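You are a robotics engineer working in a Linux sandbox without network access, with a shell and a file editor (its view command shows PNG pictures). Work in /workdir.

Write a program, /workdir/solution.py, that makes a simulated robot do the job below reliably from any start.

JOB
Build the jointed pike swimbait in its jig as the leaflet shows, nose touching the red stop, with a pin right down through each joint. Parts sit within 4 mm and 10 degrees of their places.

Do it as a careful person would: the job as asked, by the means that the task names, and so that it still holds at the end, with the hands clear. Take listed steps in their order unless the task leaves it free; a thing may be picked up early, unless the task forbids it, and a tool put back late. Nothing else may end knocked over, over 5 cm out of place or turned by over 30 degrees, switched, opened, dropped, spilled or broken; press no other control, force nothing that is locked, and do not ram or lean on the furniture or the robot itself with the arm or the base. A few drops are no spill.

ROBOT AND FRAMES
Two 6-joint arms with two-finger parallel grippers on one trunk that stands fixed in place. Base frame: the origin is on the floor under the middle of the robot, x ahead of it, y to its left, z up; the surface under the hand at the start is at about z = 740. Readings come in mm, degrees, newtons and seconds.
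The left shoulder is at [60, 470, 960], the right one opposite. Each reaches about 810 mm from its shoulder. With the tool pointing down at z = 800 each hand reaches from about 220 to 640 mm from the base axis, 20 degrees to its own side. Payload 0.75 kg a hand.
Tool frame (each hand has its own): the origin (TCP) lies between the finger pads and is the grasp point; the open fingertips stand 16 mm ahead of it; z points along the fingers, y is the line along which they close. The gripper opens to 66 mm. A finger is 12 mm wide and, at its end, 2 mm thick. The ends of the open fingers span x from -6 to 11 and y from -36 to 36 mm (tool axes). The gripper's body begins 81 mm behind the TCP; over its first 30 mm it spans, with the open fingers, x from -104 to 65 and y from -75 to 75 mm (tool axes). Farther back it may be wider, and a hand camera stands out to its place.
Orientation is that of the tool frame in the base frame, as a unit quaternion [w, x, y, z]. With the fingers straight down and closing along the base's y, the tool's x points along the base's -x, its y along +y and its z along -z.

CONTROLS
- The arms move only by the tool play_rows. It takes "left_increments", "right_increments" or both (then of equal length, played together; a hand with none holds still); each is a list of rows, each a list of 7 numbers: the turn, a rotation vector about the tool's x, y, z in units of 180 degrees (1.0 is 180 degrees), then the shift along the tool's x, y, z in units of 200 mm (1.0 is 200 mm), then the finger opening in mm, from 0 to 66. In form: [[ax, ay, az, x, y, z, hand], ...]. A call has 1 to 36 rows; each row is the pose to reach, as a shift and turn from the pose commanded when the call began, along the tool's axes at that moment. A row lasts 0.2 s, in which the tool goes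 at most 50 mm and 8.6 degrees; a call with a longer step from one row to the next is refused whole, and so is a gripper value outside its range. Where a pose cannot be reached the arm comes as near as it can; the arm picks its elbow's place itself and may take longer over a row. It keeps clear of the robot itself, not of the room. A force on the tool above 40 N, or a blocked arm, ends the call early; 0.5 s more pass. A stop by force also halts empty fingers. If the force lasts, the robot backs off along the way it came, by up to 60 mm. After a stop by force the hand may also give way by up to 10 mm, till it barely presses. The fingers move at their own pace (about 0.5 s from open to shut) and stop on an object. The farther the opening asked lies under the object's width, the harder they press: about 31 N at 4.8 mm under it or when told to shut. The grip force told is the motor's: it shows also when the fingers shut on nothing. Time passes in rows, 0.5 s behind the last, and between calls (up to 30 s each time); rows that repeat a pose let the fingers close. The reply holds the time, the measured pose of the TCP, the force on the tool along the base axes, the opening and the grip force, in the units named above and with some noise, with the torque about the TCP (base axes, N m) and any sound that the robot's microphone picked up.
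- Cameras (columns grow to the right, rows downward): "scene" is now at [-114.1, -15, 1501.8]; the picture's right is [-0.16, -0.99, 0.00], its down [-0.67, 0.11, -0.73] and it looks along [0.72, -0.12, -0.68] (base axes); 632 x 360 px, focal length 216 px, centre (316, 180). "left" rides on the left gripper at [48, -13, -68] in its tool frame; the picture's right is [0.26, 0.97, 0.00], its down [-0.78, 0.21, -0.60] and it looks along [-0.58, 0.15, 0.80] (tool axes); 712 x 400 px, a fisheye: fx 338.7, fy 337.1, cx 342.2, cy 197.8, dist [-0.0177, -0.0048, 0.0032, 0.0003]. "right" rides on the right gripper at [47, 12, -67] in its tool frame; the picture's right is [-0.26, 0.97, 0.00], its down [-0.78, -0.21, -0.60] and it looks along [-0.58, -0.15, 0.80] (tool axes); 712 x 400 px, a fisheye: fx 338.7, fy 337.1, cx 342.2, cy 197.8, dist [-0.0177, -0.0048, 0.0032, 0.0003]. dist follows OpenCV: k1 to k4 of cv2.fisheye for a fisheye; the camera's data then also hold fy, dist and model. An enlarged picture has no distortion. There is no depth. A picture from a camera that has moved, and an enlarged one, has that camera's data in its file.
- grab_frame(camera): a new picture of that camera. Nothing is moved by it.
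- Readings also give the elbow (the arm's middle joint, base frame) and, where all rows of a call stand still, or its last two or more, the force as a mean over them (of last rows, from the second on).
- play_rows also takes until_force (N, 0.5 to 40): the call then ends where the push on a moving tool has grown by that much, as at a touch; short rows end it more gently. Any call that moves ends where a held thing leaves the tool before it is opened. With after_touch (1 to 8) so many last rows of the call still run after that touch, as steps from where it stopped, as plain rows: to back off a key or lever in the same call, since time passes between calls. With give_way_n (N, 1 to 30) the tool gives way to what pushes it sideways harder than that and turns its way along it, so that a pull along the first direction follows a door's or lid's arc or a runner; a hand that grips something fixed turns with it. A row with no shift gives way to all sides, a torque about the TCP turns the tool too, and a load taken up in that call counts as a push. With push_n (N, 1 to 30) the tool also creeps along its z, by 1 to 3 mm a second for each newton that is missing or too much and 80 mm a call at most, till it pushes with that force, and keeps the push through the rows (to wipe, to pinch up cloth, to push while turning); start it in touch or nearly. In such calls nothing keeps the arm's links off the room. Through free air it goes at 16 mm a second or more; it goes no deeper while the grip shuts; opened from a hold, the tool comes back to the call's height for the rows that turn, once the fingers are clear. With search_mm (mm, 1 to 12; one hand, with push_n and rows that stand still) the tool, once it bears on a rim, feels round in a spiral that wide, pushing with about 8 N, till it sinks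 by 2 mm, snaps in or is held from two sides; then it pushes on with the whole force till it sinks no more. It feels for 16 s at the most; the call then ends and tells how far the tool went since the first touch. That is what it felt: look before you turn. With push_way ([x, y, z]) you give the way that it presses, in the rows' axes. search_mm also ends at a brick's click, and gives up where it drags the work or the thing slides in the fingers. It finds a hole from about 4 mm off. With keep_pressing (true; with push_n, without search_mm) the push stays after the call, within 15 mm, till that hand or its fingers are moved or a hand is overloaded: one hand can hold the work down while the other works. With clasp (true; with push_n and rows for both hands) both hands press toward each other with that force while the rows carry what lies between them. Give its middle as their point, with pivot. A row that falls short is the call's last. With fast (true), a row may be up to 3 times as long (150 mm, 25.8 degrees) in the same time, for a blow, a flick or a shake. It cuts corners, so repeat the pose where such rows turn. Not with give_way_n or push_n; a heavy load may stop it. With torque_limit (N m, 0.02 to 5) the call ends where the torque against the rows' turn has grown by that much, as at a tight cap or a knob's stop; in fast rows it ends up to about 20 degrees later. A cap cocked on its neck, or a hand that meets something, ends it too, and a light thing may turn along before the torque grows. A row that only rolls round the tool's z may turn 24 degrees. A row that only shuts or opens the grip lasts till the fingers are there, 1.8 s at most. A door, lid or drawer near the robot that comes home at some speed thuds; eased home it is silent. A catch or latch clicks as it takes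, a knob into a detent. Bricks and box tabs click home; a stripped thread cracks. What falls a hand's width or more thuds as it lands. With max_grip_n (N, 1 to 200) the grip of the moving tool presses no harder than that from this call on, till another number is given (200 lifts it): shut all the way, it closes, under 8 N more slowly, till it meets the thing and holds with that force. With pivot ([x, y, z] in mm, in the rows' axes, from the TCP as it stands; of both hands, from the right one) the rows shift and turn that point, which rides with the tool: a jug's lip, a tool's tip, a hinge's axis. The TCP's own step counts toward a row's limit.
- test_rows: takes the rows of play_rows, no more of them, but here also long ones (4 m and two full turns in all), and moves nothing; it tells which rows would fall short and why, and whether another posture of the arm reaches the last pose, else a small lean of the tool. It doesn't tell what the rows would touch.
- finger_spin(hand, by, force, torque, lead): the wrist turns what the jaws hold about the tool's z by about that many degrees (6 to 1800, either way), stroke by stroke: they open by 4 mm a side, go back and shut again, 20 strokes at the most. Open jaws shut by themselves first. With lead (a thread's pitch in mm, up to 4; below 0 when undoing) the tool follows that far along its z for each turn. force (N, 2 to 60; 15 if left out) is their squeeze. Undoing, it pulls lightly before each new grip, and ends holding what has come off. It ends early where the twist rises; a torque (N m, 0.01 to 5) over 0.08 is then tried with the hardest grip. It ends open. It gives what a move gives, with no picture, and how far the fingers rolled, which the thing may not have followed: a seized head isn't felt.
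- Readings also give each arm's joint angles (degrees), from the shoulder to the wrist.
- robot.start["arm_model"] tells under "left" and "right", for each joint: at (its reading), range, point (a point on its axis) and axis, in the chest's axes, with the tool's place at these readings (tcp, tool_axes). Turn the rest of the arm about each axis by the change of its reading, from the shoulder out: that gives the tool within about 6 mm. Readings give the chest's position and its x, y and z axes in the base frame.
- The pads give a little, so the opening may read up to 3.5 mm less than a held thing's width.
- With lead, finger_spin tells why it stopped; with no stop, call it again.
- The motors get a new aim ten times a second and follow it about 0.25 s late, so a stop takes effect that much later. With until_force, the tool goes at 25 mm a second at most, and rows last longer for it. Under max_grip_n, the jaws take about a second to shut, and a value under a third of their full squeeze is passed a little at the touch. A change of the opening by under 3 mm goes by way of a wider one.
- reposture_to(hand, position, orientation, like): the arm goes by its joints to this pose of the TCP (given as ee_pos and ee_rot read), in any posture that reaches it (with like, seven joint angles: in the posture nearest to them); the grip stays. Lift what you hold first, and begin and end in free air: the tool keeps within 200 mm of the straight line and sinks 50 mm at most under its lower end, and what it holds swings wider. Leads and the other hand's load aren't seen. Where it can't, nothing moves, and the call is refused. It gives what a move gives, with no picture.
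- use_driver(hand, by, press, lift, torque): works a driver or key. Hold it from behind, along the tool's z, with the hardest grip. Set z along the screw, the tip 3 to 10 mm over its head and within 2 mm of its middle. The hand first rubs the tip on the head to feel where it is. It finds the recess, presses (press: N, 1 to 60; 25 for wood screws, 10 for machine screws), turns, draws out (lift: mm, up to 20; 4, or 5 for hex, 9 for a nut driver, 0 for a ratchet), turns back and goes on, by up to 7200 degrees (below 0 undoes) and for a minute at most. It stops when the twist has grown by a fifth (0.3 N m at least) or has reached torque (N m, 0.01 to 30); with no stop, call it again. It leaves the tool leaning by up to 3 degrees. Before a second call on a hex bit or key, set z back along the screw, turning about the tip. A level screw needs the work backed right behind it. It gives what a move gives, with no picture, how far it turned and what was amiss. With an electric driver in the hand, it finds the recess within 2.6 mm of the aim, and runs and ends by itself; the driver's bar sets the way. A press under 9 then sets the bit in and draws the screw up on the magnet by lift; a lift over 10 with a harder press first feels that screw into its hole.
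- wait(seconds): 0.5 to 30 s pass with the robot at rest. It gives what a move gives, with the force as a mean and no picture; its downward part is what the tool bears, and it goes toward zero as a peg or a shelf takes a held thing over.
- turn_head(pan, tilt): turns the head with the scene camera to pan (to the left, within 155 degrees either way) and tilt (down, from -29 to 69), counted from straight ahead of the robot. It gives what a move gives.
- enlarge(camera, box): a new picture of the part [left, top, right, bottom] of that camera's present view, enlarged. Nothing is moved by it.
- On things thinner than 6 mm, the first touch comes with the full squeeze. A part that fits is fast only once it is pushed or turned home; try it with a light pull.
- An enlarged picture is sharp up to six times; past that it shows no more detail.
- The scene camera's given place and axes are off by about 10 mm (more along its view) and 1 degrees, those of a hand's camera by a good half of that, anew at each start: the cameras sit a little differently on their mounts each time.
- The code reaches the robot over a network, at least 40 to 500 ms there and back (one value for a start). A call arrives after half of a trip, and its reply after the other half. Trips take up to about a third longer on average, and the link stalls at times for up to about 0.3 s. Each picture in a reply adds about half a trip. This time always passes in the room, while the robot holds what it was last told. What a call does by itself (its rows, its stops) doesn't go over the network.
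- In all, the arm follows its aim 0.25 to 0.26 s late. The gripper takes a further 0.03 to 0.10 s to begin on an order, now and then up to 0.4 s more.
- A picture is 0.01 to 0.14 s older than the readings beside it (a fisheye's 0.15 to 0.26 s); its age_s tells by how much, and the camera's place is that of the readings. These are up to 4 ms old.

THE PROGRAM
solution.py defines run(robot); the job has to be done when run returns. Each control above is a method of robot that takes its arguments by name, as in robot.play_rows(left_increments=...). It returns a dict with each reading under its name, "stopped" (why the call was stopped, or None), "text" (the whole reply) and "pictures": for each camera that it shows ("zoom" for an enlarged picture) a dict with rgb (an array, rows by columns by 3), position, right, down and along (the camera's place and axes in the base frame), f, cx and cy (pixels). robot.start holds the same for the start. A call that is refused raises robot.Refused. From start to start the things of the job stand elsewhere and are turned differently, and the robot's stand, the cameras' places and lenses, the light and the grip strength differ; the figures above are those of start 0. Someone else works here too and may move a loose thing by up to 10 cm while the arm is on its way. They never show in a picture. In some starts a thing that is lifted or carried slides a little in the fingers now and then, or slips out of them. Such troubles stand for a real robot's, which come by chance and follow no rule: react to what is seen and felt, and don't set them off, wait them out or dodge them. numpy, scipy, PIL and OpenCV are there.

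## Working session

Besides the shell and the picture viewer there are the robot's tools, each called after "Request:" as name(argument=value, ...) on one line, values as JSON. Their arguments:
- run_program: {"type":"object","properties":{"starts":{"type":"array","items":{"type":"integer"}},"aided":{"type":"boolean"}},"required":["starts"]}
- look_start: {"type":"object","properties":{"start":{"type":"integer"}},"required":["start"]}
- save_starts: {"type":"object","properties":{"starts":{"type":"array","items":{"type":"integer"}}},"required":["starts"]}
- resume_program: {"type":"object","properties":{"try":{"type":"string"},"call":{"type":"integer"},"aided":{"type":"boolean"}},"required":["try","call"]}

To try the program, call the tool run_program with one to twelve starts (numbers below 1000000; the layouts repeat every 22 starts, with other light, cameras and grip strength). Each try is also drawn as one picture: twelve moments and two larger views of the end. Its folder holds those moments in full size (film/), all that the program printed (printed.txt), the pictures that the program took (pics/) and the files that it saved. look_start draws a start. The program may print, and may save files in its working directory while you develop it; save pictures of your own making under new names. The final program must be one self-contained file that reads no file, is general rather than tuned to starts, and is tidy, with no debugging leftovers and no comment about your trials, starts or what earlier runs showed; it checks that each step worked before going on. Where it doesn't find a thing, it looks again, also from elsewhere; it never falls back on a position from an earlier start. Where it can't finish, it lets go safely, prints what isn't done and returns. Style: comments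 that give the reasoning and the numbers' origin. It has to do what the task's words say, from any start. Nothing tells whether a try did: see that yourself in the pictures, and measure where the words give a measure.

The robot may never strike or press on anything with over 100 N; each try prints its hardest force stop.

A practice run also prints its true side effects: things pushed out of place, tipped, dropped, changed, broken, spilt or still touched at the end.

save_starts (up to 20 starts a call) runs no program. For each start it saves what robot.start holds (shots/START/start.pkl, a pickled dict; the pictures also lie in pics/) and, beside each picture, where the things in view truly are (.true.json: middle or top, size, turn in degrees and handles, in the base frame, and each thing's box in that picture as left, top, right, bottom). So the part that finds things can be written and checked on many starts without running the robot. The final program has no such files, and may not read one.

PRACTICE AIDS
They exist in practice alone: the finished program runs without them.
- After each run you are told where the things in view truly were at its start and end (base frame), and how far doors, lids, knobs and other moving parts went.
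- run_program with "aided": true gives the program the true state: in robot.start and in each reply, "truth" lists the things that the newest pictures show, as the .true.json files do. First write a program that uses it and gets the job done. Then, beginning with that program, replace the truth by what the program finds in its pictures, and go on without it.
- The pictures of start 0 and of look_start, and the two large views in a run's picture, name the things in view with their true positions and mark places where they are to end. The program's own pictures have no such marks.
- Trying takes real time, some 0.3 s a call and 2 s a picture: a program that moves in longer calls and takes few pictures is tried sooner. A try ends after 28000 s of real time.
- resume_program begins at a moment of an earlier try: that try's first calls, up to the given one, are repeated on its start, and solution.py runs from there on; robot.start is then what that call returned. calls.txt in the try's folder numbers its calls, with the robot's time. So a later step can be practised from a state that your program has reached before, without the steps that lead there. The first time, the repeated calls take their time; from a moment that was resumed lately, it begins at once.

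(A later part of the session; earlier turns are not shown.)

```bash
cd /workdir && cat src/h_hands.py
```

```text
# ---------------------------------------------------------------------------------------------
# Looking, travelling, taking and leaving.
# ---------------------------------------------------------------------------------------------

SPINS = pose(axes=turn(Z, np.arange(0, 360, 10)))  # a pin may be turned any way about its shaft
ASKEW = list(itertools.product((0, -8, 8, -16, 16, -24, 24), (0, -12, 12, -24, 24)))
LIGHT_GRIP = 4  # N; a part held so slips in the fingers before the board slides on the table


def kind_of(name):
    return name.rstrip(' 123')


class Hands:
    """Both arms and the cameras at work in the room."""

    def __init__(self, robot):
        self.link = Link(robot)
        self.arms = [Arm(self.link, side) for side in ('left', 'right')]
        self.room = self.scene_lens = None
        self.scene_fix = np.eye(4)  # takes the scene camera's given pose to the one that suits the bench
        self.built = []  # the names of the parts that are in their places

    @property
    def anchors(self):
        return [self.room.bench, *(self.room.parts[name] for name in self.built)]

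    # ----- travelling

    def travel(self, arm, goal):
        """Takes a hand through free air to a pose; the other hand makes way if need be."""
        angles = self.room.route(arm, goal)
        other = self.room.other_than(arm)
        if angles is None and not self.is_parked(other):
            self.park(other)
            angles = self.room.route(arm, goal)
        if angles is None:
            raise Trouble(f'no free way for the {arm.side} arm')
        arm.sweep(angles)
        self.check_hold(arm)

    @staticmethod
    def parking(arm):
        """Beside the table's work area and out of the scene camera's view of it."""
        return pose([330, 540 * arm.outward, 1000], DOWN)

    def is_parked(self, arm):
        return norm(place_of(arm.reading) - place_of(self.parking(arm))) < 80

    def park(self, arm):
        if not self.is_parked(arm):
            angles = self.room.route(arm, self.parking(arm)) if self.room else None
            if angles is None:
                start, end = arm.joints(arm.reading), arm.joints(self.parking(arm))
                angles = start + np.linspace(0, 1, 13)[1:, None] * (end - start)
            arm.sweep(angles)

    def make_room(self, arm, tools):
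        """Parks the other hand if it is near any of the poses that this one is going to."""
        if self.room.gaps_to_other(arm, np.array(tools)).min() < 30:
            self.park(self.room.other_than(arm))

    # ----- the scene camera

    def scene_view(self, point, width):
        lens = self.scene_lens
        middle, half = lens.pixels(carry(inverse(self.scene_fix), point)), width / 2 / lens.pixel_mm(point)
        half = np.array([half, half * lens.size[1] / lens.size[0]])
        middle = np.clip(middle, half, lens.size - half)
        view = View(self.link.picture('scene', [int(n) for n in (*(middle - half), *(middle + half))]))
        view.pose = self.scene_fix @ view.pose
        return view

    def find_room(self):
        """Finds the bench, looking straight ahead first, and notes the parts that stand in its holders."""
        for pan, tilt in ((5, 50), (-15, 45), (25, 45), (5, 60)):
            self.link.call('turn_head', pan=pan, tilt=tilt)
            self.scene_lens = View(self.link.picture('scene'))
            mats = patches(colour_masks(self.scene_lens)[0], 300)
            for middle in (self.scene_lens.on_level(mat.mean(0), BOARD_Z) for mat in mats):
                if not 250 < middle[0] < 900:
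                    continue
                view = self.scene_view(middle, 1100)
                given = view.pose
                bench = find_bench(view)
                if bench:
                    self.scene_fix, self.room = view.pose @ inverse(given), Room(bench, self.arms)
                    for name, place in HOLDERS.items():
                        self.room.parts[name] = Thing(SHAPES[kind_of(name)], bench.pose @ pose(place), slack([1, 1, 0.7], 4))
                    return view
        raise Trouble('the board with the jig is nowhere to be seen')

    def survey(self, overview=None):
        """Finds the loose segments anew, and such pins and fins as have been lost."""
        room = self.room
        if overview is None:
            for arm in self.arms:
                self.park(arm)
            overview = self.scene_view(carry(room.bench.pose, [127, 20, 0]), 1100)
            fit([overview], [room.bench], beliefs(overview), 12, room.things)
        wanted = [name for name in SEGMENTS if name not in self.built and not self.holder_of(name)]
        for name in wanted:
            room.parts.pop(name, None)
        spots = self.green_spots(overview)
        while spots and wanted:
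            view = self.scene_view(spots[0], 470)
            in_sight = [spot for spot in self.green_spots(view) if view.shows(spot, 60)]
            spots = [spot for spot in spots[1:] if not view.shows(spot, 70)]
            for _ in range(len(wanted) + len(in_sight)):
                if not in_sight or not wanted:
                    break
                spot = in_sight.pop(0)
                found = {name: recognise(view, room.bench, view.pixels(spot), self.free_green(view), SHAPES[name], room.things)
                         for name in wanted}
                name = max(found, key=lambda name: found[name][0])
                if found[name][0] > 0.55:
                    room.parts[name] = found[name][1]
                    wanted.remove(name)
                    # Two segments that touch make one patch: what is left of it is the other one.
                    in_sight = [spot for spot in self.green_spots(view) if view.shows(spot, 60)]
        for name in HOLDERS:
            if name not in room.parts:
                self.seek(name)

    def seek(self, name):
        """Looks for a pin or fin in its holder."""
        part = Thing(SHAPES[kind_of(name)], self.room.bench.pose @ pose(HOLDERS[name]), slack([1, 1, 0.7], 4))
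        view = self.scene_view(part.centre, 440)
        self.align(view, 8)
        if self.track([view], part, 3) > 0.5:
            self.room.parts[name] = part

    def free_green(self, view):
        green = colour_masks(view)[1]
        for name, part in self.room.parts.items():
            if name in SEGMENTS:
                green &= cv2.dilate(np.uint8(view.cover(part)), np.ones((5, 5))) == 0
        return green

    def green_spots(self, view):
        """The middles of green patches that no known segment explains and that aren't on the leaflet."""
        spots = []
        for patch in patches(self.free_green(view), 12):
            spot = view.on_level(patch.mean(0), BOARD_Z + 15)
            x, y, _ = carry(inverse(self.room.bench.pose), spot)
            if len(patch) * view.pixel_mm(spot) ** 2 > 200 and -260 < y < (190 if -190 < x < 430 else 300):
                spots.append(spot)
        return spots

    # ----- the hands' cameras

    def align(self, view, reach, rolls=(0,), scales=(1,)):
        """Moves a view till the bench and what is built lie right in it; tells how well they do."""
        believed, anchors, things = beliefs(view), self.anchors, self.room.things
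        view.pose = inverse(slide(view, anchors, reach, things, rolls, scales)[0]) @ view.pose
        if reach > 20:
            view.pose = inverse(slide(view, anchors, 12, things, (-2, 0, 2), (0.97, 1, 1.03))[0]) @ view.pose
        fit([view], anchors, believed, min(reach, 7), things)
        return match([view], anchors, things)

    def look(self, arm, point=None, width=None):
        """A picture from a hand, set right against the bench. The arm learns from it where it is."""
        view = arm.look(point, width)
        believed = view.pose, view.doubt
        # How far off the things ahead may show, from the doubt in the camera's place and aim.
        blur = np.sqrt(np.trace(view.doubt[:3, :3])) + 150 * np.sqrt(np.trace(view.doubt[3:, 3:]))
        for reach in (min(4 + 2 * blur, 60), 60):
            wide = reach > 20
            if self.align(view, reach, *([(-8, -4, 0, 4, 8), (0.92, 1, 1.08)] if wide else [])) > 0.4:
                arm.learn(view)
                break
            view.pose, view.doubt = believed
        return view

    def go_see(self, arm, points, across=None, skip=0):
        """Brings a hand to where its camera shows some points, passing over the best few places if told."""
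        arm.opening = 0 if arm.held else OPEN
        for tool in itertools.islice(self.room.viewpoints(arm, points, across), skip, skip + 8):
            angles = self.room.route(arm, tool)
            if angles is not None:
                arm.sweep(angles)
                return self.look(arm)
        raise Trouble(f'the {arm.side} hand finds no place to look from')

    def prepare(self, arm):
        """Finds the camera's mount, and the arm's errors from two views of the jig."""
        jig = carry(self.room.bench.pose, [[60 if arm.side == 'left' else 240, y, 0] for y in (-20, 20)])
        arm.opening, sight, mounted = OPEN, None, False
        for looks in range(1, 6):
            self.travel(arm, next(tool for tool in self.room.viewpoints(arm, jig + 50 * Z, sight)))
            mounted = mounted or arm.find_mount(arm.look())
            sight = self.look(arm).pose[:3, 2]
            if mounted and looks >= 2 and arm.is_placed():
                return
        raise Trouble(f"the {arm.side} hand's camera can't make out the jig")

    def track(self, views, part, reach):
        """Fits a part that should be within reach mm of its believed pose; tells how well it shows."""
        believed, things = beliefs(part), self.room.things
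        part.pose = slide(views[0], [part], reach, things)[0] @ part.pose
        fit(views, [part], believed, 3, things)
        return match(views, [part], things)

    def measure_grip(self, arm, views):
        """The pads fix the held part across them; along them it may have shifted and swung."""
        part, things, pads = arm.held, self.room.things, carry(arm.tool, PADS)
        believed = {part: (part.pose, slack([1.5, 0.8, 1.5], [3, 10, 3], axes_of(arm.tool), part.centre - pads))}
        swings = turned_about(part.pose, turn(arm.tool[:3, 1], np.outer([12, 25, 40, 60], [1, -1]).ravel()), pads)
        fits = []
        for start in (part.pose, None, *swings):
            part.pose = believed[part][0]
            part.pose = slide(views[0], [part], 12, things)[0] @ part.pose if start is None else start
            fit(views, [part], believed, 3, things)
            # Most often nothing has changed, so another pose has to match clearly better.
            fits.append((match(views, [part], things) - 0.07 * bool(fits), part.pose))
            if fits[-1][0] > 0.72:
                break
        score, part.pose = max(fits, key=lambda found: found[0])
        if score < 0.4:
            arm.follow()
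            raise Trouble(f"the part in the {arm.side} hand can't be made out")
        arm.regard(arm.tool)
        return score

    # ----- taking and leaving

    def holder_of(self, name):
        return next((arm for arm in self.arms if arm.held and arm.held is self.room.parts.get(name)), None)

    def check_hold(self, arm):
        if arm.held and arm.width < 0.4 * arm.grasp.width:
            name = next(name for name, part in self.room.parts.items() if part is arm.held)
            arm.held = None
            del self.room.parts[name]
            raise Trouble(f'the {name} has slipped out of the {arm.side} hand')

    def aim(self, name, arm, grasp, tool):
        """Looks at a part that is about to be taken, and moves the tool's planned pose along with it.
        Gives None if the part has to be planned for anew."""
        part, reach = self.room.parts[name], 12 if name in SEGMENTS else 5
        before, fixed = part.pose, self.holder_of(name) or name in self.built
        view = self.look(arm) if name in SEGMENTS else self.look(arm, part.centre, 100)
        if not view.shows(carry(part.pose, grasp.point), 30):
            return tool  # to a camera under the hand, the part shows only from nearer by
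        part.doubt = part.doubt + slack([reach / 4, reach / 4, reach / 12], [1, 1, reach / 4])
        if self.track([view], part, reach) < 0.45:
            part.pose = before
            if not fixed:
                del self.room.parts[name]
                return None
        moved = carry(part.pose, grasp.point) - carry(before, grasp.point)
        # A part that stands in its holder is at the edge of the reach, so the tool keeps its angle.
        goal = shifted(tool, moved) if self.is_holstered(name) else part.pose @ inverse(before) @ tool
        return goal if norm(moved) < 8 and angle_between(goal, tool) < 12 else None

    def is_holstered(self, name):
        """Whether a part stands in one of the holders."""
        part = self.room.parts[name]
        places = [place for holder, place in HOLDERS.items() if kind_of(holder) == kind_of(name)]
        return any(norm(carry(self.room.bench.pose, place) - place_of(part.pose)) < 8 for place in places) and part.pose[2, 2] > 0.9

    def take(self, name, arm, grasp, tool, way=Z, force=200):
        """Comes in to a grasp from some way off, looking twice, and grips. False if the part had moved."""
        part = self.room.parts[name]
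        arm.opening = OPEN
        self.travel(arm, shifted(tool, 55 * way))
        tool = self.aim(name, arm, grasp, tool)
        if tool is not None:
            arm.opening = wide_enough(grasp.width)
            arm.settle(shifted(tool, 28 * way), within=2.5, height=6)
            tool = self.aim(name, arm, grasp, tool)
        if tool is None:
            return False
        for _ in range(3):
            arm.settle(shifted(tool, 8 * way), within=1.6, height=3.5)
            # Stepping down by the readings doesn't overshoot, and it stops on the part's holder.
            arm.sink(tool, step=4) if way is Z else arm.settle(tool, within=1.2, height=1.2)
            if norm(arm.miss(tool, PADS)) < 2.5:
                break
        arm.set_fingers(0, force)
        if not max(grasp.width - 4, 0.4 * grasp.width) < arm.width < grasp.width + 3:
            width = arm.width
            self.let_go(arm, grasp.width, way)
            raise Trouble(f'the fingers shut to {width:.1f} mm instead of on the {name}')
        # The pads have centred the part and turned it square to them.
        grip = inverse(arm.tool) @ part.pose
        if kind_of(name) == 'pin':
            swing = np.cross(grip[:3, 2], unit(grip[:3, 2] * [1, 0, 1]))
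        else:
            swing = np.cross(axes_of(grip) @ grasp.pose[:3, 1], Y)
        point = carry(grip, grasp.point)
        grip = shifted(turned_about(grip, spin(swing), point), -point * Y)
        arm.held, arm.grasp = part, grasp._replace(pose=inverse(grip))
        arm.follow()
        return True

    def let_go(self, arm, width, way=Z):
        """Opens the fingers a little, where they are, and draws them clear."""
        arm.relax()
        arm.held = None
        arm.set_fingers(wide_enough(width))
        arm.glide(shifted(arm.tool, 55 * way), step=12)

    def lower(self, arm, place):
        """Lets the held part down on its place. The grip eases, so that the part can lie flat."""
        point = carry(arm.grip, arm.held.pivot)
        arm.settle(shifted(place, 12 * Z) @ arm.grasp.pose, point, 1.5, 4)
        arm.sink(shifted(place, -2.5 * Z) @ arm.grasp.pose, point, step=5)
        arm.set_fingers(0, LIGHT_GRIP)

    def station_of(self, name):
        """How a part can be taken where it is."""
        part = self.room.parts[name]
        if kind_of(name) == 'pin':
            return Station(part.pose @ SPINS)
        if name == 'tail fin':
            return Station(part.pose, lever=3)
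        if name == 'dorsal fin':
            # Its holder is at the edge of the reach. The slot lets it lean by about 10 degrees, and more as it rises.
            leans = np.arange(-16, 17, 2)
            return Station(part.pose @ turned_about(np.eye(4), turn(X, leans), -10.6 * Z), (leans / 6) ** 2)
        return Station(part.pose, askew=ASKEW)

    def plan(self, name, goal, arm=None):
        """The next move of a part toward its goal: the pick-up or, for a hand that holds it, the next stop."""
        part, kind = self.room.parts[name], kind_of(name)
        grasps = GRASPS[kind] + ([arm.grasp] if arm else [])
        start = self.station_of(name)
        for detours in (False, True):
            others = meetings(self.room) if kind == 'tail fin' else relays(self.room, part) if detours and kind in SEGMENTS else []
            ways = Ways(self.room, part, grasps, goal, others)
            cost, *move = ways.next_stop(arm) if arm else ways.pick_up(start)
            if cost < (np.inf if detours else 25):  # a relay alone costs 20
                return move
        raise Trouble(f'no hand can bring the {name} to its place')

    def pick_up(self, name, goal):
        if name not in self.room.parts:
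            self.survey()
        if name not in self.room.parts:
            raise Trouble(f'the {name} is nowhere to be seen')
        arm, grasp, tool = self.plan(name, goal)
        self.make_room(arm, [tool, shifted(tool, 60 * Z)])
        holstered = self.is_holstered(name)
        if self.take(name, arm, grasp, tool):
            if holstered and not arm.draw_out(arm.held.pose[:3, 2], 18 if kind_of(name) == 'pin' else 11):
                self.let_go(arm, grasp.width)
                del self.room.parts[name]
                raise Trouble(f'the {name} sticks in its holder')
            arm.glide(shifted(arm.tool, (42 if holstered else 60) * Z), step=10)
            self.check_hold(arm)

    def hand_over(self, name, giver, grasp):
        taker, part = self.room.other_than(giver), giver.held
        tool = part.pose @ grasp.pose
        if self.take(name, taker, grasp, tool, -tool[:3, 2]):
            self.let_go(giver, grasp.width, -giver.tool[:3, 2])
        else:
            giver.regard(giver.tool)

    def fetch(self, name, goal):
        """Brings a part over a station, by way of relays and the other hand if need be. Gives the hand."""
        for _ in range(12):
            arm = self.holder_of(name)
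            if arm is None:
                self.pick_up(name, goal)
                continue
            station, tool, grasp = self.plan(name, goal, arm)
            self.make_room(arm, [tool, shifted(tool, station.rise * Z)])
            self.travel(arm, shifted(tool, station.rise * Z))
            view = self.look(arm)
            if station is goal:
                return arm, view
            if station.rise == 0:
                self.hand_over(name, arm, grasp)
            else:
                part = arm.held
                self.measure_grip(arm, [view])
                self.lower(arm, station.poses[0])
                self.let_go(arm, arm.grasp.width)
                part.pose, part.doubt = station.poses[0], slack([3, 3, 1], 4)
        raise Trouble(f'the {name} keeps getting away')
```

```bash
cd /workdir && cat src/e_arm.py
```

```text
# ---------------------------------------------------------------------------------------------
# The arms: their geometry, where they truly are, and how to bring soft joints to a pose.
# ---------------------------------------------------------------------------------------------

DOWN = np.diag([-1.0, 1.0, -1.0])
OPEN = 66.0
PADS = np.array([2.5, 0, 11])  # where the fingers hold small things, in the tool's frame

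# The hand as balls [x, y, z, radius] in the tool's frame; a finger's y counts from its inner face.
FINGER_BALLS = np.array(
    [[x, y, z, radius] for z, xs, y, radius in (
        (15, (-1.7, 2.6, 7), 0.6, 1), (10, (-2.7, 2.6, 7), 2.2, 2), (4, (-4, 1.5, 7), 4, 3.2), (-4, (-5, 7), 6.4, 4.6),
        (-14, (-7, 7), 9.3, 6.5), (-26, (-9, 9), 13, 9), (-42, (-11, 15), 16, 12), (-62, (-10, 10), 16, 13))
     for x in xs])
BODY_BALLS = np.array(
    [[x, y, -91, 16] for x in (-7, 7) for y in (-60, -36, -12, 12, 36, 60)]  # the fingers' rail
    + [[50, y, -76, 17] for y in (-12, 12)]  # the camera
    + [[-78, y, -120, 27] for y in (-10, 10)] + [[-42, 0, -120, 20]]  # the mount on the other side
    + [[0, 0, -125, 33], [0, 0, -165, 40], [0, 0, -200, 45]], float)  # motor and wrist


class Trouble(Exception):
    """A step has not worked out; the message says what was seen."""


class Link:
    """Calls the robot and keeps its newest readings."""

    def __init__(self, robot):
        self.robot, self.readings = robot, dict(robot.start)

    def call(self, control, **arguments):
        reply = getattr(self.robot, control)(**arguments)
        self.readings.update(reply)
        return reply

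    def picture(self, camera, box=None):
        reply = self.call('enlarge', camera=camera, box=box) if box else self.call('grab_frame', camera=camera)
        return next(iter(reply['pictures'].values()))


class Arm:
    # Link lengths and joint ranges from robot.start['arm_model']; the upper arm has a kink at its end.
    UPPER, FORE, HAND, KINK = 305.9, 299.6, 199.7, 11.31
    FLANGE = turn(Y, -90) @ DOWN
    # The elbow is kept from straightening and the wrist from passing through its straight posture.
    LOWEST = np.array([-175, -104, 24, -150, 8, -175])
    HIGHEST = np.array([175, 70, 178, 150, 126, 175])
    # Friction, measured by turning each joint to and fro: a joint stops PLAY degrees short of its
    # command. The arm's weight adds SAG degrees for each degree that the shoulder leans forward.
    PLAY, SAG = np.array([0.28, 0.79, 0.45, 0.17, 0.12, 0.26]), np.array([0, -0.015, 0.005, 0, -0.007, 0])
    # What makes the hand lie off its reading: offsets of the six joints, a shift of the shoulder
    # against the frame that the scene camera set up, a turn of the hand, and a rest that holds nearby.
    NEARBY = slack(1.5, 0.35)
    FIRST_DOUBT = block_diag(np.diag(np.radians([1.5, 1, 1, 2.5, 2.5, 2.5]) ** 2), slack([20, 20, 6], 0.7), NEARBY)

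    def __init__(self, link, side):
        self.link, self.side = link, side
        self.outward = 1 if side == 'left' else -1
        self.shoulder = np.array([60, 470 * self.outward, 960.0])
        self.command, self.opening = self.reading, OPEN
        self.errors, self.doubt = np.zeros(18), self.FIRST_DOUBT
        self.last_fix = self.joints(self.reading)
        # In free air a joint's command leads it by bias + taken, where taken lies within the play.
        self.bias, self.taken, self.landings = np.zeros(6), np.zeros(6), 0
        self.lens = View(link.robot.start['pictures'][side])
        self.mount = inverse(self.reading) @ self.lens.pose
        self.held, self.grasp = None, None  # the thing in the fingers, and how it is held

    # ----- geometry

    def chain(self, angles):
        """For joint angles: a point on each joint's axis, the axes, and the tool's pose."""
        base = turn(Z, angles[..., 0])
        upper = base @ turn(Y, angles[..., 1] + self.KINK - 90)
        fore = base @ turn(Y, angles[..., 1] + angles[..., 2] - 90)
        rolled = fore @ turn(X, angles[..., 3])
        bent = rolled @ turn(Y, angles[..., 4])
        tool = bent @ turn(X, angles[..., 5]) @ self.FLANGE
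        elbow = self.shoulder + self.UPPER * upper[..., 0]
        wrist = elbow + self.FORE * fore[..., 0]
        points = np.stack(np.broadcast_arrays(self.shoulder, self.shoulder, elbow, wrist, wrist, wrist), -2)
        axes = np.stack([base[..., 2], base[..., 1], base[..., 1], fore[..., 0], rolled[..., 1], bent[..., 0]], -2)
        return points, axes, pose(wrist + self.HAND * tool[..., 2], tool)

    def joints(self, tool):
        """The joint angles for a pose; if it is too far, the elbow comes out straight."""
        wrist = place_of(tool) - self.HAND * tool[..., :3, 2] - self.shoulder
        reach = np.clip(norm(wrist), 60, self.UPPER + self.FORE - 0.01)
        heading = np.degrees(np.arctan2(wrist[..., 1], wrist[..., 0]))
        rise = np.degrees(np.arcsin(unit(wrist)[..., 2])
                          + np.arccos((self.UPPER ** 2 + reach ** 2 - self.FORE ** 2) / (2 * self.UPPER * reach)))
        bend = np.degrees(np.arccos((reach ** 2 - self.UPPER ** 2 - self.FORE ** 2) / (2 * self.UPPER * self.FORE)))
        rest = turn(Y, rise - bend) @ turn(Z, -heading) @ axes_of(tool) @ self.FLANGE.T
        hand = np.degrees([np.arctan2(rest[..., 1, 0], -rest[..., 2, 0]), np.arccos(np.clip(rest[..., 0, 0], -1, 1)),
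                           np.arctan2(rest[..., 0, 1], rest[..., 0, 2])])
        return np.stack([heading, 90 - self.KINK - rise, bend + self.KINK, *hand], -1)

    def freedom(self, angles):
        """The degrees that are left to the nearest end of a joint's range."""
        return np.minimum(angles - self.LOWEST, self.HIGHEST - angles).min(-1)

    def balls(self, tool, opening, forearm=False):
        """The centres and radii of balls that fill the hand at a pose or at a stack of poses."""
        fingers = [(FINGER_BALLS + [0, opening / 2, 0, 0]) * [1, side, 1, 1] for side in (-1, 1)]
        hand = np.vstack([*fingers, BODY_BALLS])
        centres, radii = carry(tool, hand[:, :3]), hand[:, 3]
        if forearm:
            elbow, wrist = np.split(self.chain(self.joints(tool))[0][..., 2:4, :], 2, -2)
            centres = np.concatenate([centres, wrist + np.linspace(0.15, 1, 6)[:, None] * (elbow - wrist)], -2)
            radii = np.r_[radii, np.full(6, 45)]
        return centres, radii

    # ----- where the hand truly is

    @property
    def reading(self):
        w, x, y, z = self.link.readings[self.side + '_ee_rot']
        return pose(self.link.readings[self.side + '_ee_pos'], Rotation.from_quat([x, y, z, w]).as_matrix())

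    @property
    def width(self):
        return self.link.readings[self.side + '_width']

    @property
    def push(self):
        """How hard the tool presses down, in N."""
        return self.link.readings[self.side + '_wrist_force'][2]

    @property
    def tool(self):
        return self.truth_of(self.reading)

    def effect(self, angles):
        """The tool's twist for each of the 18 errors, and the share of the nearby one that holds here."""
        points, axes, tool = self.chain(angles)
        effect = np.zeros(angles.shape[:-1] + (6, 18))
        effect[..., :6] = np.swapaxes(np.concatenate([np.cross(axes, place_of(tool)[..., None, :] - points), axes], -1), -1, -2)
        effect[..., :3, 6:9], effect[..., 3:, 9:12], effect[..., 12:] = np.eye(3), axes_of(tool), np.eye(6)
        share = np.exp(-norm((angles - self.last_fix) / [30, 40, 60, 60, 60, 120]))
        return effect, np.where(np.arange(18) < 12, 1, share[..., None])

    def offset(self, reading):
        effect, kept = self.effect(self.joints(reading))
        return (effect @ (kept * self.errors)[..., None])[..., 0]

    def truth_of(self, reading):
        return twisted(reading, self.offset(reading), place_of(reading))

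    def reading_for(self, tool, rounds=4):
        reading = tool
        for _ in range(rounds):
            reading = twisted(tool, -self.offset(reading), place_of(tool))
        return reading

    def expected(self):
        """The errors and their covariance as they hold here, and how they move the camera."""
        effect, kept = self.effect(self.joints(self.reading))
        doubt = self.doubt * np.outer(kept, kept)
        doubt[12:, 12:] += (1 - kept[-1] ** 2) * self.NEARBY + slack(0.3, 0.1)
        doubt[6:8, 6:8] += 0.3 ** 2 * np.eye(2)  # the board is loose and may creep
        lever = axes_of(self.tool) @ place_of(self.mount)
        effect[:3] += np.cross(effect[3:].T, lever).T
        return kept * self.errors, doubt, effect

    def learn(self, view):
        """Kalman step: takes over where a fit has found the camera, for a view just taken."""
        errors, doubt, effect = self.expected()
        before = effect @ doubt @ effect.T
        gain = doubt @ effect.T @ np.linalg.inv(before)
        self.errors = errors + gain @ twist_between(self.tool @ self.mount, view.pose)
        self.doubt = doubt - gain @ (before - view.doubt) @ gain.T
        self.last_fix = self.joints(self.reading)
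        self.follow()

    def is_placed(self):
        """Whether the camera's place is known to a few mm here."""
        _, doubt, effect = self.expected()
        return np.trace((effect @ doubt @ effect.T)[:3, :3]) < 4 ** 2

    @property
    def grip(self):
        """The held thing's pose in the tool's frame."""
        return inverse(self.grasp.pose)

    def regard(self, tool):
        """Notes that the held thing was seen where it is, while the tool was at a pose."""
        self.grasp = self.grasp._replace(pose=inverse(self.held.pose) @ tool)

    def follow(self):
        if self.held:
            self.held.pose = self.tool @ self.grip

    # ----- the camera

    def fingers(self, tool, width=None):
        return [Thing(shape, tool @ pose([0, side * (width or self.width) / 2, 0])) for side, shape in FINGERS.items()]

    def look(self, point=None, width=None):
        """A new picture, if a point is given of a field so many mm wide round it."""
        self.lens.pose = self.tool @ self.mount
        view = View(self.link.picture(self.side, None if point is None else self.lens.box_round(point, width)))
        _, doubt, effect = self.expected()
        view.pose, view.doubt = self.tool @ self.mount, effect @ doubt @ effect.T
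        view.riders = [(finger.shape, finger.pose) for finger in self.fingers(inverse(self.mount))]
        self.follow()
        return view

    def find_mount(self, view):
        """The camera sits some mm off its given place. The open fingers in its picture tell where."""
        given, fingers, tips = self.mount, self.fingers(np.eye(4)), np.array([2.5, 0, 8])
        view.riders, tries = [], []
        for back in (-12, -6, 0, 6, 12):
            view.pose = shifted(given, back * unit(place_of(given)))
            for _ in range(2):
                view.pose = shifted(view.pose, tips - carry(slide(view, fingers, 15)[0], tips))
            fit([view], fingers, {view: (given, slack(6, 0.4))}, 4)
            tries.append((min(view.match(finger)[0] for finger in fingers), view.pose))
        score, mount = max(tries, key=lambda found: found[0])
        if score > 0.5:
            self.mount = mount
        return score > 0.5

    # ----- moving

    def play(self, commands, hold=0, **options):
        """Plays commanded poses, with steps put in where a row would be too long."""
        steps = []
        for goal in commands:
            last = steps[-1] if steps else self.command
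            count = int(max(norm(place_of(goal) - place_of(last)) / 48, angle_between(goal, last) / 8.4)) + 1
            steps.extend(between(last, goal, np.arange(1, count + 1) / count))
        steps += steps[-1:] * hold
        for change in np.diff(self.joints(np.array([self.command, *steps])), axis=0):
            self.taken = np.clip(self.taken + change, -self.PLAY, self.PLAY)
        while steps:
            # A row's turn is counted from the call's start and must stay under half a turn.
            batch = list(itertools.takewhile(lambda step: angle_between(step, self.command) < 160, steps[:36]))
            relative = inverse(self.command) @ np.array(batch)
            rows = np.c_[rotation_vector(relative) / np.pi, place_of(relative) / 200, np.full(len(batch), self.opening)]
            reply = self.link.call('play_rows', **{self.side + '_increments': rows.tolist()}, **options)
            self.command, steps = batch[-1], steps[len(batch):]
            self.follow()
            if reply['stopped'] or 'out of reach' in reply['text']:
                self.command = self.reading
                raise Trouble(f"the {self.side} arm was stopped ({reply['stopped'] or 'out of reach'})")

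    def play_joints(self, angles, **options):
        self.play(self.chain(np.clip(angles, self.LOWEST - 6, self.HIGHEST - 0.3))[2], **options)

    def sweep(self, angles):
        """Moves through rows of joint angles in free air, each command ahead by the sag and the play."""
        change = np.diff(angles, axis=0, prepend=[self.joints(self.reading)])
        self.play_joints(angles + self.SAG * angles[:, 1:2] + self.PLAY * np.clip(change / 0.1, -1, 1), hold=1)
        self.bias, self.landings = self.joints(self.command) - self.joints(self.reading) - self.taken, 0

    def turn_joints(self, changes, **options):
        """Turns the joints on from where they are. One that has to turn back first crosses its play."""
        angles = self.joints(self.reading)
        # A command that is farther ahead than friction explains is pressing on something: ease that off.
        free = self.bias + self.taken
        ahead = np.clip(self.joints(self.command) - angles, free - 1, free + 1)
        crossing = np.where(abs(changes[-1]) > self.PLAY / 6, np.sign(changes[-1]) * self.PLAY - self.taken, 0)
        self.play_joints(angles + ahead + crossing + changes, **options)

    def glide(self, goal, step=8.0, **options):
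        """Moves the tool straight to a true pose near by."""
        start, goal = self.reading, self.reading_for(goal)
        count = int(max(norm(place_of(goal) - place_of(start)) / step, angle_between(start, goal) / 4)) + 1
        angles = self.joints(between(start, goal, np.arange(1, count + 1) / count))
        self.turn_joints(angles - self.joints(start), **options)

    def nudge(self, shift, point):
        """Shifts a point of the tool by a few mm, with the least turning of the joints that stick most."""
        points, axes, tool = self.chain(self.joints(self.reading))
        levers = np.radians(np.cross(axes, carry(tool, point) - points))
        ease = levers * np.array([1, 0.4, 1, 0.5, 1, 0.1])[:, None]
        self.turn_joints((ease @ np.linalg.solve(levers.T @ ease, shift))[None])

    def miss(self, goal, point):
        return carry(goal, point) - carry(self.tool, point)

    def settle(self, goal, point=PADS, within=1.0, height=1.5, tries=8):
        """Brings a point of the tool to its place. Each move ends some tenths of a mm off by chance,
        but a joint at rest stays put: so it corrects by a part of the miss till one try is good."""
        for _ in range(tries):
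            miss = self.miss(goal, point)
            if norm(miss) > 6 or angle_between(goal, self.tool) > 2:
                self.glide(goal)
            elif norm(miss[:2]) > within or abs(miss[2]) > height:
                self.nudge(miss * np.where(abs(miss) > 1.5, 0.8, 0.5), point)
            else:
                return True
        return False

    def outward_at(self, tool):
        return unit((place_of(tool) - self.shoulder) * [1, 1, 0])

    def land(self, goal, point, within, tries=8):
        """Comes down on a pose, ready to go on downward, and goes round again till a point of the tool
        is near enough. The slant takes every joint across its play; it lies where nothing can be touched."""
        slant = 12 * np.cross(Z, self.outward_at(goal)) - 5 * self.outward_at(goal)
        path = np.outer([0, 1, 1, 0.5, 0, 0, 0], slant) + np.outer([28, 40, 40, 28, 16, 6, 0], Z)
        # The waist has no part in going down: backed into the middle of its play, it can't creep on.
        back = np.radians(0.8 * self.PLAY[0]) * np.cross(Z, place_of(goal) - self.shoulder)
        for _ in range(tries):
            # The height scatters most, so it stops short and sinks the rest of the way by the readings.
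            reading = self.reading_for(shifted(goal, (4 if self.landings else 8) * Z))
            angles = self.joints(reading)
            if self.freedom(angles) < -3:
                raise Trouble(f'the {self.side} arm does not reach')
            taken = np.clip(angles - self.joints(shifted(reading, path[1])), -self.PLAY, self.PLAY)
            command = self.chain(angles + self.bias + taken)[2]
            self.play([shifted(self.command, 22 * Z), *shifted(command, path), shifted(command, back)])
            self.landings += 1
            self.bias = self.bias + (angles - self.joints(self.reading)) / min(self.landings, 3)
            if norm(self.miss(goal, point)[:2]) < within + 0.5:
                self.sink(goal, point, step=5)
                if norm(self.miss(goal, point)[:2]) < within:
                    return True
        return False

    def sink(self, goal, point=PADS, force=4.5, step=3.0):
        """Goes on straight down till a point of the tool is at its goal's height; True if it got there.
        It gives up at a touch. Friction alone reads up to 3 N, and each mm of lag adds about 1 N.
        A hand that presses also drifts outward, and 8 mm of that would roll the fish over."""
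        down = self.joints(shifted(self.reading, -5 * Z)) - self.joints(self.reading)
        crossing = np.where(abs(down) > self.PLAY / 4, np.sign(down) * self.PLAY - self.taken, 0)
        command = self.chain(self.joints(self.command) + 0.8 * crossing)[2]
        lead, start = (place_of(self.reading) - place_of(command))[2], self.miss(goal, point)
        for count in range(20):
            miss = self.miss(goal, point)
            lag = (place_of(self.reading) - place_of(command))[2] - lead
            if count and (self.push > force or lag > force + 3 or norm(miss[:2]) > norm(start[:2]) + 2.5):
                return False
            if miss[2] > -1.2:
                return True
            # In free air too it drifts outward, by 0.08 mm for each mm that it sinks.
            way = 0.5 * miss * [1, 1, 0] - min(-miss[2], step) * (Z + 0.08 * self.outward_at(goal))
            self.play(shifted(command, np.outer([0.5, 1], way)))
            command = self.command
        return False

    def draw_out(self, way, length):
        """Pulls the held part out of its socket; True if it came. A hand that is held back swings inward,
        which locks the part harder. So it goes by short steps, aimed a little outward."""
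        start = self.tool
        for _ in range(10):
            risen = -self.miss(start, PADS) @ way
            if risen > length or self.push < -11:  # with more, the board would come along
                break
            self.glide(shifted(start, (risen + 6) * way + 2 * self.outward_at(start)), step=3)
        return -self.miss(start, PADS) @ way > length

    def relax(self):
        """Stops pressing, so that the hand doesn't jump when it lets go."""
        self.play_joints((self.joints(self.reading) + self.bias)[None])
        self.taken = np.zeros(6)

    def set_fingers(self, opening, force=200):
        self.opening = float(np.clip(opening, 0, OPEN))
        self.play([self.command], hold=1, max_grip_n=force)
```

```bash
cd /workdir && cat src/g_plan.py src/f_find.py
```

```text
# ---------------------------------------------------------------------------------------------
# Planning: what is in the way, which grasps serve, and where a camera gets a clear view.
# ---------------------------------------------------------------------------------------------


class Room:
    """What is believed to be where."""

    def __init__(self, bench, arms):
        self.bench, self.arms, self.parts = bench, arms, {}
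        # The leaflet stands at least 25 mm behind the board and leans back; the robot has a base plate.
        self.scenery = [Thing(plain_box(-200, 450, 0, 60, 0, 300), bench.pose @ pose([0, 186, -28], turn(X, -18))),
                        Thing(plain_box(-300, 185, -650, 650, 700, 840), np.eye(4))]

    @property
    def things(self):
        return [self.bench, *self.parts.values()]

    def gaps(self, centres, radii, ignore=()):
        """The least gap between some balls and the room, counted up to 30 mm, for stacks of balls."""
        radii = np.broadcast_to(radii, centres.shape[:-1])
        gaps = np.minimum(centres[..., 2] - TABLE_Z - radii, 30)
        for thing in self.things + self.scenery:
            if thing not in ignore:
                local = carry(inverse(thing.pose), centres)
                near = np.maximum(thing.shape.low - local, local - thing.shape.high).max(-1) - radii < gaps
                gaps[near] = np.minimum(gaps[near], thing.shape.distance(local[near]) - radii[near])
        return gaps.min(-1)

    def other_than(self, arm):
        return next(other for other in self.arms if other is not arm)

    def gaps_to_other(self, arm, tools):
        """The least gap between the arm, at each of some poses, and the other arm where it is."""
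        other = self.other_than(arm)
        (mine, my_radii), (its, its_radii) = arm.balls(tools, OPEN, True), other.balls(other.tool, other.width, True)
        gaps = cdist(mine.reshape(-1, 3), its) - its_radii
        return (gaps.min(1).reshape(mine.shape[:-1]) - my_radii).min(-1)

    def route(self, arm, goal):
        """Rows of joint angles to a pose: straight in the joints, lifted over what is in the way."""
        start, end = arm.joints(arm.reading), arm.joints(arm.reading_for(goal))
        drawn_in = [0, -25, 25, 0, 0, 0]  # the shoulder back and the elbow bent
        shares = np.linspace(0, 1, 61)
        hump = np.minimum(1, 1.5 * np.sin(np.pi * shares))
        for lift, draw in sorted(itertools.product((0, 25, 50, 80, 120), (0, 0.3, 0.6, 1)), key=lambda way: way[0] + 90 * way[1]):
            readings = shifted(arm.chain(start + np.outer(shares, end - start) + draw * np.outer(hump, drawn_in))[2],
                               lift * np.outer(hump, Z))
            angles, tools = arm.joints(readings), arm.truth_of(readings)
            gaps = self.gaps(*arm.balls(tools, arm.width, True), [arm.held])
            gaps = np.minimum(gaps, self.gaps_to_other(arm, tools) - 10)
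            if arm.held:
                gaps = np.minimum(gaps, self.gaps(carry(tools @ arm.grip, arm.held.shape.surface[::6]), 1, [arm.held]))
            # Under way the arm trails its command, so it needs more room than at either end.
            needed = np.minimum(22, np.minimum(gaps[0] + 60 * shares, gaps[-1] + 60 * shares[::-1]) - 2)
            limit = min(0, *arm.freedom(angles[[0, -1]])) - 0.1
            if np.all(gaps > needed) and arm.freedom(angles).min() > limit and abs(np.diff(angles, axis=0)).max() < 15:
                rows = np.maximum(norm(np.diff(place_of(tools), axis=0)) / 44, angle_between(tools[1:], tools[:-1]) / 7.6)
                rows = np.r_[0, np.cumsum(rows + 1e-6)]
                # Half a row at the start, and a half and a quarter at the end, ease the arm in and out.
                steps = np.r_[0.5, np.ones(int(rows[-1])), 0.5, 0.25]
                at = np.cumsum(steps) * rows[-1] / steps.sum()
                return np.transpose([np.interp(at, rows, column) for column in angles.T])
        return None

    def strain(self, arm, tools):
        """A cost for being near the ends of the joints' ranges; infinite out of reach."""
        angles = arm.joints(arm.reading_for(tools, 2))
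        freedom = arm.freedom(angles)
        stretch = (55 / np.maximum(angles[..., 2], 20)) ** 3  # a stretched arm lands less exactly
        return np.where(freedom > 1.5, 20 / np.maximum(freedom, 1.5) + stretch, np.inf)

    def viewpoints(self, arm, points, across=None):
        """Poses from which the hand's camera sees some points, best first; across another view, if given."""
        heading, tilt, roll, upward, distance = grid(range(0, 360, 15), (0, 20, 40, 55), (0, 60, -60, 120, -120, 180),
                                                     (0, 12, 24), (150, 190, 240))
        axes = turn(Z, heading) @ turn(Y, -tilt) @ DOWN @ turn(Z, roll)
        sights = (axes @ axes_of(arm.mount) @ turn(X, upward))[..., 2]
        eyes = points.mean(0) - sights * distance[:, None]
        tools = pose(eyes - axes @ place_of(arm.mount), axes)
        travel = abs(arm.joints(tools) - arm.joints(arm.reading)).max(-1)
        cost = self.strain(arm, tools) + distance / 40 + travel / 60 + ((angle_of(sights, -Z) - 55) / 20) ** 2
        if across is not None:
            cost += 10 * (unit(sights * [1, 1, 0]) @ unit(across * [1, 1, 0])) ** 2
        other = self.other_than(arm)
        blockers, radii = other.balls(other.tool, other.width, True)
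        for index in np.argsort(cost)[:min(400, np.isfinite(cost).sum())]:
            tool, eye = tools[index], eyes[index]
            arm.lens.pose = tool @ arm.mount
            # The other hand needs room to rise.
            if (not arm.lens.shows(points, 25).all() or self.gaps(*arm.balls(tool, OPEN, True)) < 15
                    or self.gaps_to_other(arm, shifted(tool, np.outer([0, -35], Z))).min() < 30):
                continue
            lines = points[:, None] + np.linspace(0.05, 1, 40)[:, None] * (eye - points[:, None])
            covers = [*arm.fingers(tool), *(thing for thing in self.things if thing.distance(points).min() > 6)]
            if (cdist(lines.reshape(-1, 3), blockers) > radii).all() and not any(c.hides(points, eye).any() for c in covers):
                yield tool


# A way to hold a part: the tool's pose in the part's frame, the width held and the point held.
Grasp = collections.namedtuple('Grasp', 'pose width point')


def grasps_at(point, depth, closing, width, pitches):
    """Grasps of a point at a depth along the fingers, pitched about the closing axis, either way round."""
    upright = np.array([-X, closing, np.cross(-X, closing)]).T
    axes = [turn(closing, pitch) @ upright * [side, side, 1] for side in (1, -1) for pitch in pitches]
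    return [Grasp(pose(point - tool @ [PADS[0], 0, depth], tool), width, np.array(point, float)) for tool in axes]


def segment_grasps(flank_x, flank_width, back_x, back_height):
    """Across the flanks where they are widest, or across back and underside, near the centre of mass."""
    return (grasps_at([flank_x, 0, 22], 11, Y, flank_width, range(0, 360, 10))
            + grasps_at([back_x, 0, back_height / 2], 12, Z, back_height, range(0, 360, 10)))


GRASPS = {
    'head': segment_grasps(47, 26.3, 55, 40.3),
    'chest': segment_grasps(33, 27.8, 33, 44.4),
    'belly': segment_grasps(30, 27.2, 30, 44.4),
    'tail': segment_grasps(27, 23.0, 24, 40.5),
    'pin': grasps_at([0, 0, -PIN_HEAD / 2], 12.5, Y, 7.2, range(-60, -20, 5)),
    'tail fin': [grasp for point in ([16, 0, 2], [24, 0, 2], [34, 0, 3], [45, 0, 13])
                 for grasp in grasps_at(point, 11, Y, 3.7, range(-65, 70, 5))]
    # The bead is round, so the fingers may turn about it till they come near the neck.
    + [grasp._replace(pose=pose(axes=turn(Z, yaw)) @ grasp.pose) for yaw in (-16, -8, 0, 8, 16)
       for grasp in grasps_at([-0.5, 0, 7], 12.5, Y, 6.5, range(-50, -20, 5))],
    'dorsal fin': grasps_at([4, 0, 10], 12, Y, 3.5, range(-65, 70, 5)),
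}


def wide_enough(width):
    return min(OPEN, width + 16)


class Station:
    """A place at which a part is taken or left: the part's poses there, any of which will do at its fee.
    The hand comes from rise mm above. At a pick-up the fingers may also come askew, since the part turns
    as they close. sights are points of the part that have to be steered there by eye. A part that
    slides along its z axis in a socket locks if it is held far from that axis; lever mm cost 1."""

    def __init__(self, poses, fees=0.0, askew=((0, 0),), rise=52.0, sights=None, lever=np.inf):
        self.poses, self.askew = np.reshape(poses, (-1, 4, 4)), np.array(askew, float)
        self.fees, self.rise, self.sights, self.lever = fees * np.ones(len(self.poses)), rise, sights, lever

    def rate(self, room, arm, part, grasps):
        """For each grasp the cost of its best tool pose here, and that pose."""
        holds, widths = np.array([grasp.pose for grasp in grasps]), np.array([grasp.width for grasp in grasps])
        lean, twist = self.askew.T
        skew = pose(PADS) @ pose(axes=turn(X, lean) @ turn(Z, twist)) @ pose(-PADS)
        tools = (self.poses[None, :, None] @ holds[:, None, None] @ skew).reshape(len(grasps), -1, 4, 4)
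        tilt = angle_of(tools[..., :3, 2], -Z)
        cost = (tilt / 35) ** 2 + np.add.outer(self.fees, norm(self.askew) / 4 + (norm(self.askew) / 8) ** 2).ravel()
        cost += np.array([[(norm(grasp.point[:2]) / self.lever) ** 2] for grasp in grasps])
        cost[(tilt > 66) | (abs(tools[..., 2, 1]) > 0.45)] = np.inf
        for height in (0, self.rise):
            usable = np.isfinite(cost)
            cost[usable] += room.strain(arm, shifted(tools[usable], height * Z)) * (0.5 if self.sights is None else 1.5)
        # Only each grasp's best few poses are worth the test for room.
        cost[cost > np.sort(cost, 1)[:, :12][:, -1:]] = np.inf
        for width in np.unique(widths):
            usable = np.isfinite(cost) & (widths == width)[:, None]
            if usable.any():
                way_in = shifted(tools[usable][:, None], np.outer([0, 0.25, 0.5, 1], self.rise * Z))
                centres, radii = arm.balls(way_in, wide_enough(width))
                # The fingers come down beside the part, but the hand's body has to clear the part too.
                body = carry(inverse(self.poses[0]), centres[..., -len(BODY_BALLS):, :])
                gap = np.minimum(room.gaps(centres, radii, [part]), (part.shape.distance(body) - BODY_BALLS[:, 3]).min(-1)).min(-1)
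                cost[usable] += np.where(gap > 0, 8 / (1 + np.maximum(gap, 0)), np.inf)
        if self.sights is not None:
            for index, grasp in enumerate(grasps):
                arm.lens.pose = grasp.pose @ arm.mount
                cost[index] += 12 * (1 - arm.lens.unhidden(self.sights, arm.fingers(grasp.pose, grasp.width)).mean())
        best = cost.argmin(1)
        return cost[np.arange(len(cost)), best], tools[np.arange(len(cost)), best]


def relays(room, part):
    """Free spots at which a segment can be put down to be taken anew, by the other hand or another way."""
    spots = [[352, y, 0] for y in range(-180, 360, 60)]
    spots += [carry(room.bench.pose, [x, y, 0]) for x in (-160, -90, 400) for y in (-20, 50)]
    spots = np.array(spots, float)
    spots = spots[abs(inside_board(room.bench, spots)) > 45]
    tops = spots * [1, 1, 0] + (BOARD_Z + 45) * Z
    spots = spots[room.gaps(tops[:, None] + 45 * np.c_[circle(0, 0, 1, 8), np.zeros(8)], 15, [part]) > 8]
    return [Station(resting(room.bench, part.shape, turn(Z, yaw) @ RESTS[rest], spot))
            for spot in spots for rest in ('upright', 'end') for yaw in range(0, 360, 30)]


def meetings(room):
    """Poses in the air at which a part can go from hand to hand; near the jig, so that both hands see it."""
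    return [Station(pose([room.bench.centre[0] - 70, y, CHANNEL_Z + 110], turn(Z, yaw)), rise=0.0)
            for y in (-40, 20, 80) for yaw in (-105, -90, -75, 75, 90, 105)]


def clashes(arm, grasps):
    """A cost for each pair of grasps that two hands hold at once; infinite where they would touch."""
    centres, radii = map(np.array, zip(*(arm.balls(grasp.pose, grasp.width + 8) for grasp in grasps)))
    gaps = np.array([((cdist(centres.reshape(-1, 3), mine) - radii[0]).min(1).reshape(radii.shape) - radii).min(1)
                     for mine in centres])
    return np.where(gaps > 5, 30 / np.maximum(gaps, 5), np.inf)


class Ways:
    """The cheapest ways of a part to its goal, over up to three of some other stations: those on the
    ground, where any hand may take it anew, and those in the air, where the other hand takes it."""

    def __init__(self, room, part, grasps, goal, others):
        self.room, self.part, self.grasps, self.stations = room, part, grasps, [goal, *others]
        rated = [[station.rate(room, arm, part, grasps) for station in self.stations] for arm in room.arms]
        # All of these go by arm, station and grasp.
        costs, self.tools = (np.array([[pair[k] for pair in row] for row in rated]) for k in (0, 1))
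        in_air = np.array([station.rise == 0 for station in self.stations])
        self.clashes = clashes(room.arms[0], grasps) if in_air.any() else np.zeros((len(grasps),) * 2)
        self.leaving = np.where(np.arange(len(self.stations))[:, None] == 0, costs, np.inf)
        for _ in range(3):
            self.taking = costs + self.leaving.min(1)[:, None]
            after = np.broadcast_to(20 + self.taking.min((0, 2))[:, None], costs.shape).copy()
            after[:, in_air] = (self.taking[::-1, in_air, None] + self.clashes).min(-1)
            after[:, 0] = 0
            self.leaving = costs + after

    def pick_up(self, start):
        """From a station: the cost, the hand that takes the part, its grasp and its tool's pose."""
        costs, tools = zip(*(start.rate(self.room, arm, self.part, self.grasps) for arm in self.room.arms))
        costs = costs + self.leaving.min(1)
        hand, grasp = np.unravel_index(costs.argmin(), costs.shape)
        return costs.min(), self.room.arms[hand], self.grasps[grasp], tools[hand][grasp]

    def next_stop(self, arm):
        """For a hand that has the last grasp: the cost, the next station, the tool's pose there, and
        the other hand's grasp in case it takes the part there."""
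        hand = self.room.arms.index(arm)
        stop = self.leaving[hand, :, -1].argmin()
        grasp = self.grasps[(self.taking[1 - hand, stop] + self.clashes[-1]).argmin()]
        return self.leaving[hand, stop, -1], self.stations[stop], self.tools[hand, stop, -1], grasp


# ---------------------------------------------------------------------------------------------
# Finding the bench and the loose parts.
# ---------------------------------------------------------------------------------------------

# How a segment can lie: upright, on either flank, or standing on its rear end.
RESTS = {'upright': np.eye(3), 'left flank': turn(X, -90), 'right flank': turn(X, 90), 'end': turn(Y, 90)}


def colour_masks(view):
    """The blue of the mat and the green of the segments. In the view's two colour channels the mat
    reads about (0.15, -0.33), the table (-0.26, 0.44) and a segment (0.24, 0.5)."""
    _, greenness, yellowness = cv2.GaussianBlur(view.level(0), (0, 0), 1.0).transpose(2, 0, 1)
    return (yellowness < -0.15) & (greenness > -0.05), (greenness > 0.03) & (yellowness > 0.18)


def patches(mask, least):
    """The pixels of each connected patch that has at least so many, the largest first."""
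    count, labels, stats, _ = cv2.connectedComponentsWithStats(np.uint8(mask))
    order = sorted(range(1, count), key=lambda label: -stats[label, cv2.CC_STAT_AREA])
    return [np.argwhere(labels == label)[:, ::-1] for label in order if stats[label, cv2.CC_STAT_AREA] >= least]


def find_bench(view):
    """The bench in a scene picture, or None. The view is moved a little to stand right against it."""
    mats = patches(colour_masks(view)[0], 0.01 * view.size.prod())
    if not mats:
        return None
    flat = view.on_level(cv2.convexHull(np.int32(mats[0]))[:, 0], BOARD_Z)
    corners = cv2.boxPoints(cv2.minAreaRect(np.float32(flat[:, :2])))
    side = max(corners[1] - corners[0], corners[2] - corners[1], key=norm)
    given, tries = view.pose, []
    for way in (side, -side):
        axes = turn(Z, np.degrees(np.arctan2(way[1], way[0])))
        middle = axes @ [(BOARD[0] + BOARD[1]) / 2, (BOARD[2] + BOARD[3]) / 2, 0]
        bench = Thing(BENCH, pose(np.r_[corners.mean(0), CHANNEL_Z] - middle, axes), slack([30, 30, 0.1], [0.01, 0.01, 3]))
        view.pose = given
        fit([view], [bench], {**beliefs(bench), view: (given, slack(15, 1.2))}, 20)
        tries.append((view.match(bench, within=1.2)[0], bench, view.pose))
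    score, bench, view.pose = max(tries, key=lambda found: found[0])
    return bench if score > 0.55 else None


def inside_board(bench, points):
    """How many mm inside the board's edge a point lies, as seen from above."""
    x, y, _ = np.moveaxis(carry(inverse(bench.pose), points), -1, 0)
    return np.min([x - BOARD[0], BOARD[1] - x, y - BOARD[2], BOARD[3] - y], 0)


def resting(bench, shape, axes, spot):
    """The pose of a shape with its middle over a spot, let down on the board or the table."""
    points = (shape.surface - shape.centre) @ np.swapaxes(axes, -1, -2)
    ground = np.where(inside_board(bench, points + spot) > 0, BOARD_Z, TABLE_Z)
    height = (ground - points[..., 2]).max(-1)
    return pose(spot * [1, 1, 0] + height[..., None] * Z - axes @ shape.centre, axes)


def laid(view, bench, shape, axes, pixel):
    """A thing that shows at a pixel. Across the board's edge it tips outward as long as it sinks."""
    spot = view.on_level(pixel, BOARD_Z + 15)
    for _ in range(2):
        inward = unit(inside_board(bench, spot + np.eye(3)) - inside_board(bench, spot))
        on_edge = abs(inside_board(bench, spot)) < shape.radius
        poses = resting(bench, shape, turn(np.cross(inward, Z), np.arange(0, 24 if on_edge else 1, 3)) @ axes, spot)
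        heights = carry(poses, shape.centre)[:, 2]
        lowest = np.argmax(np.diff(heights, append=np.inf) > 0)
        spot = view.on_level(pixel, heights[lowest])
    doubt = slack([10, 10, 2], [8, 8, 15]) if on_edge else slack([10, 10, 0.7], [4, 4, 15])
    return Thing(shape, pose(spot - axes_of(poses[lowest]) @ shape.centre, axes_of(poses[lowest])), doubt)


def recognise(view, bench, pixel, colour, shape, obstacles):
    """Tries a shape in every way that it can lie at a pixel. Gives the best score and its thing.
    colour marks the pixels that have the shape's colour."""
    around = np.zeros(colour.shape, np.uint8)
    cv2.circle(around, np.int32(pixel), int(36 / view.pixel_mm(view.on_level(pixel, BOARD_Z + 15))), 1, -1)
    wanted = colour & (around > 0)

    def filling(thing):
        """The share of the colour near by that the thing covers; less if little of it is coloured."""
        cover = view.cover(thing)
        return (cover & wanted).sum() / (wanted.sum() + 1) * min(1, 0.4 + (cover & colour).sum() / (cover.sum() + 1))

    tries, fits = [], []
    for rest, yaw in itertools.product(RESTS.values(), range(0, 360, 15)):
        thing = laid(view, bench, shape, turn(Z, yaw) @ rest, pixel)
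        motion, score = slide(view, [thing], 16)
        thing.pose = motion @ thing.pose
        tries.append((score * filling(thing), turn(Z, yaw) @ rest, view.pixels(thing.centre)))
    for _, axes, at in sorted(tries, key=lambda found: -found[0])[:8]:
        thing = laid(view, bench, shape, axes, at)
        fit([view], [thing], beliefs(thing), 5, obstacles)
        fits.append((view.match(thing, obstacles)[0] * np.sqrt(filling(thing)), thing))
    return max(fits, key=lambda found: found[0])
```

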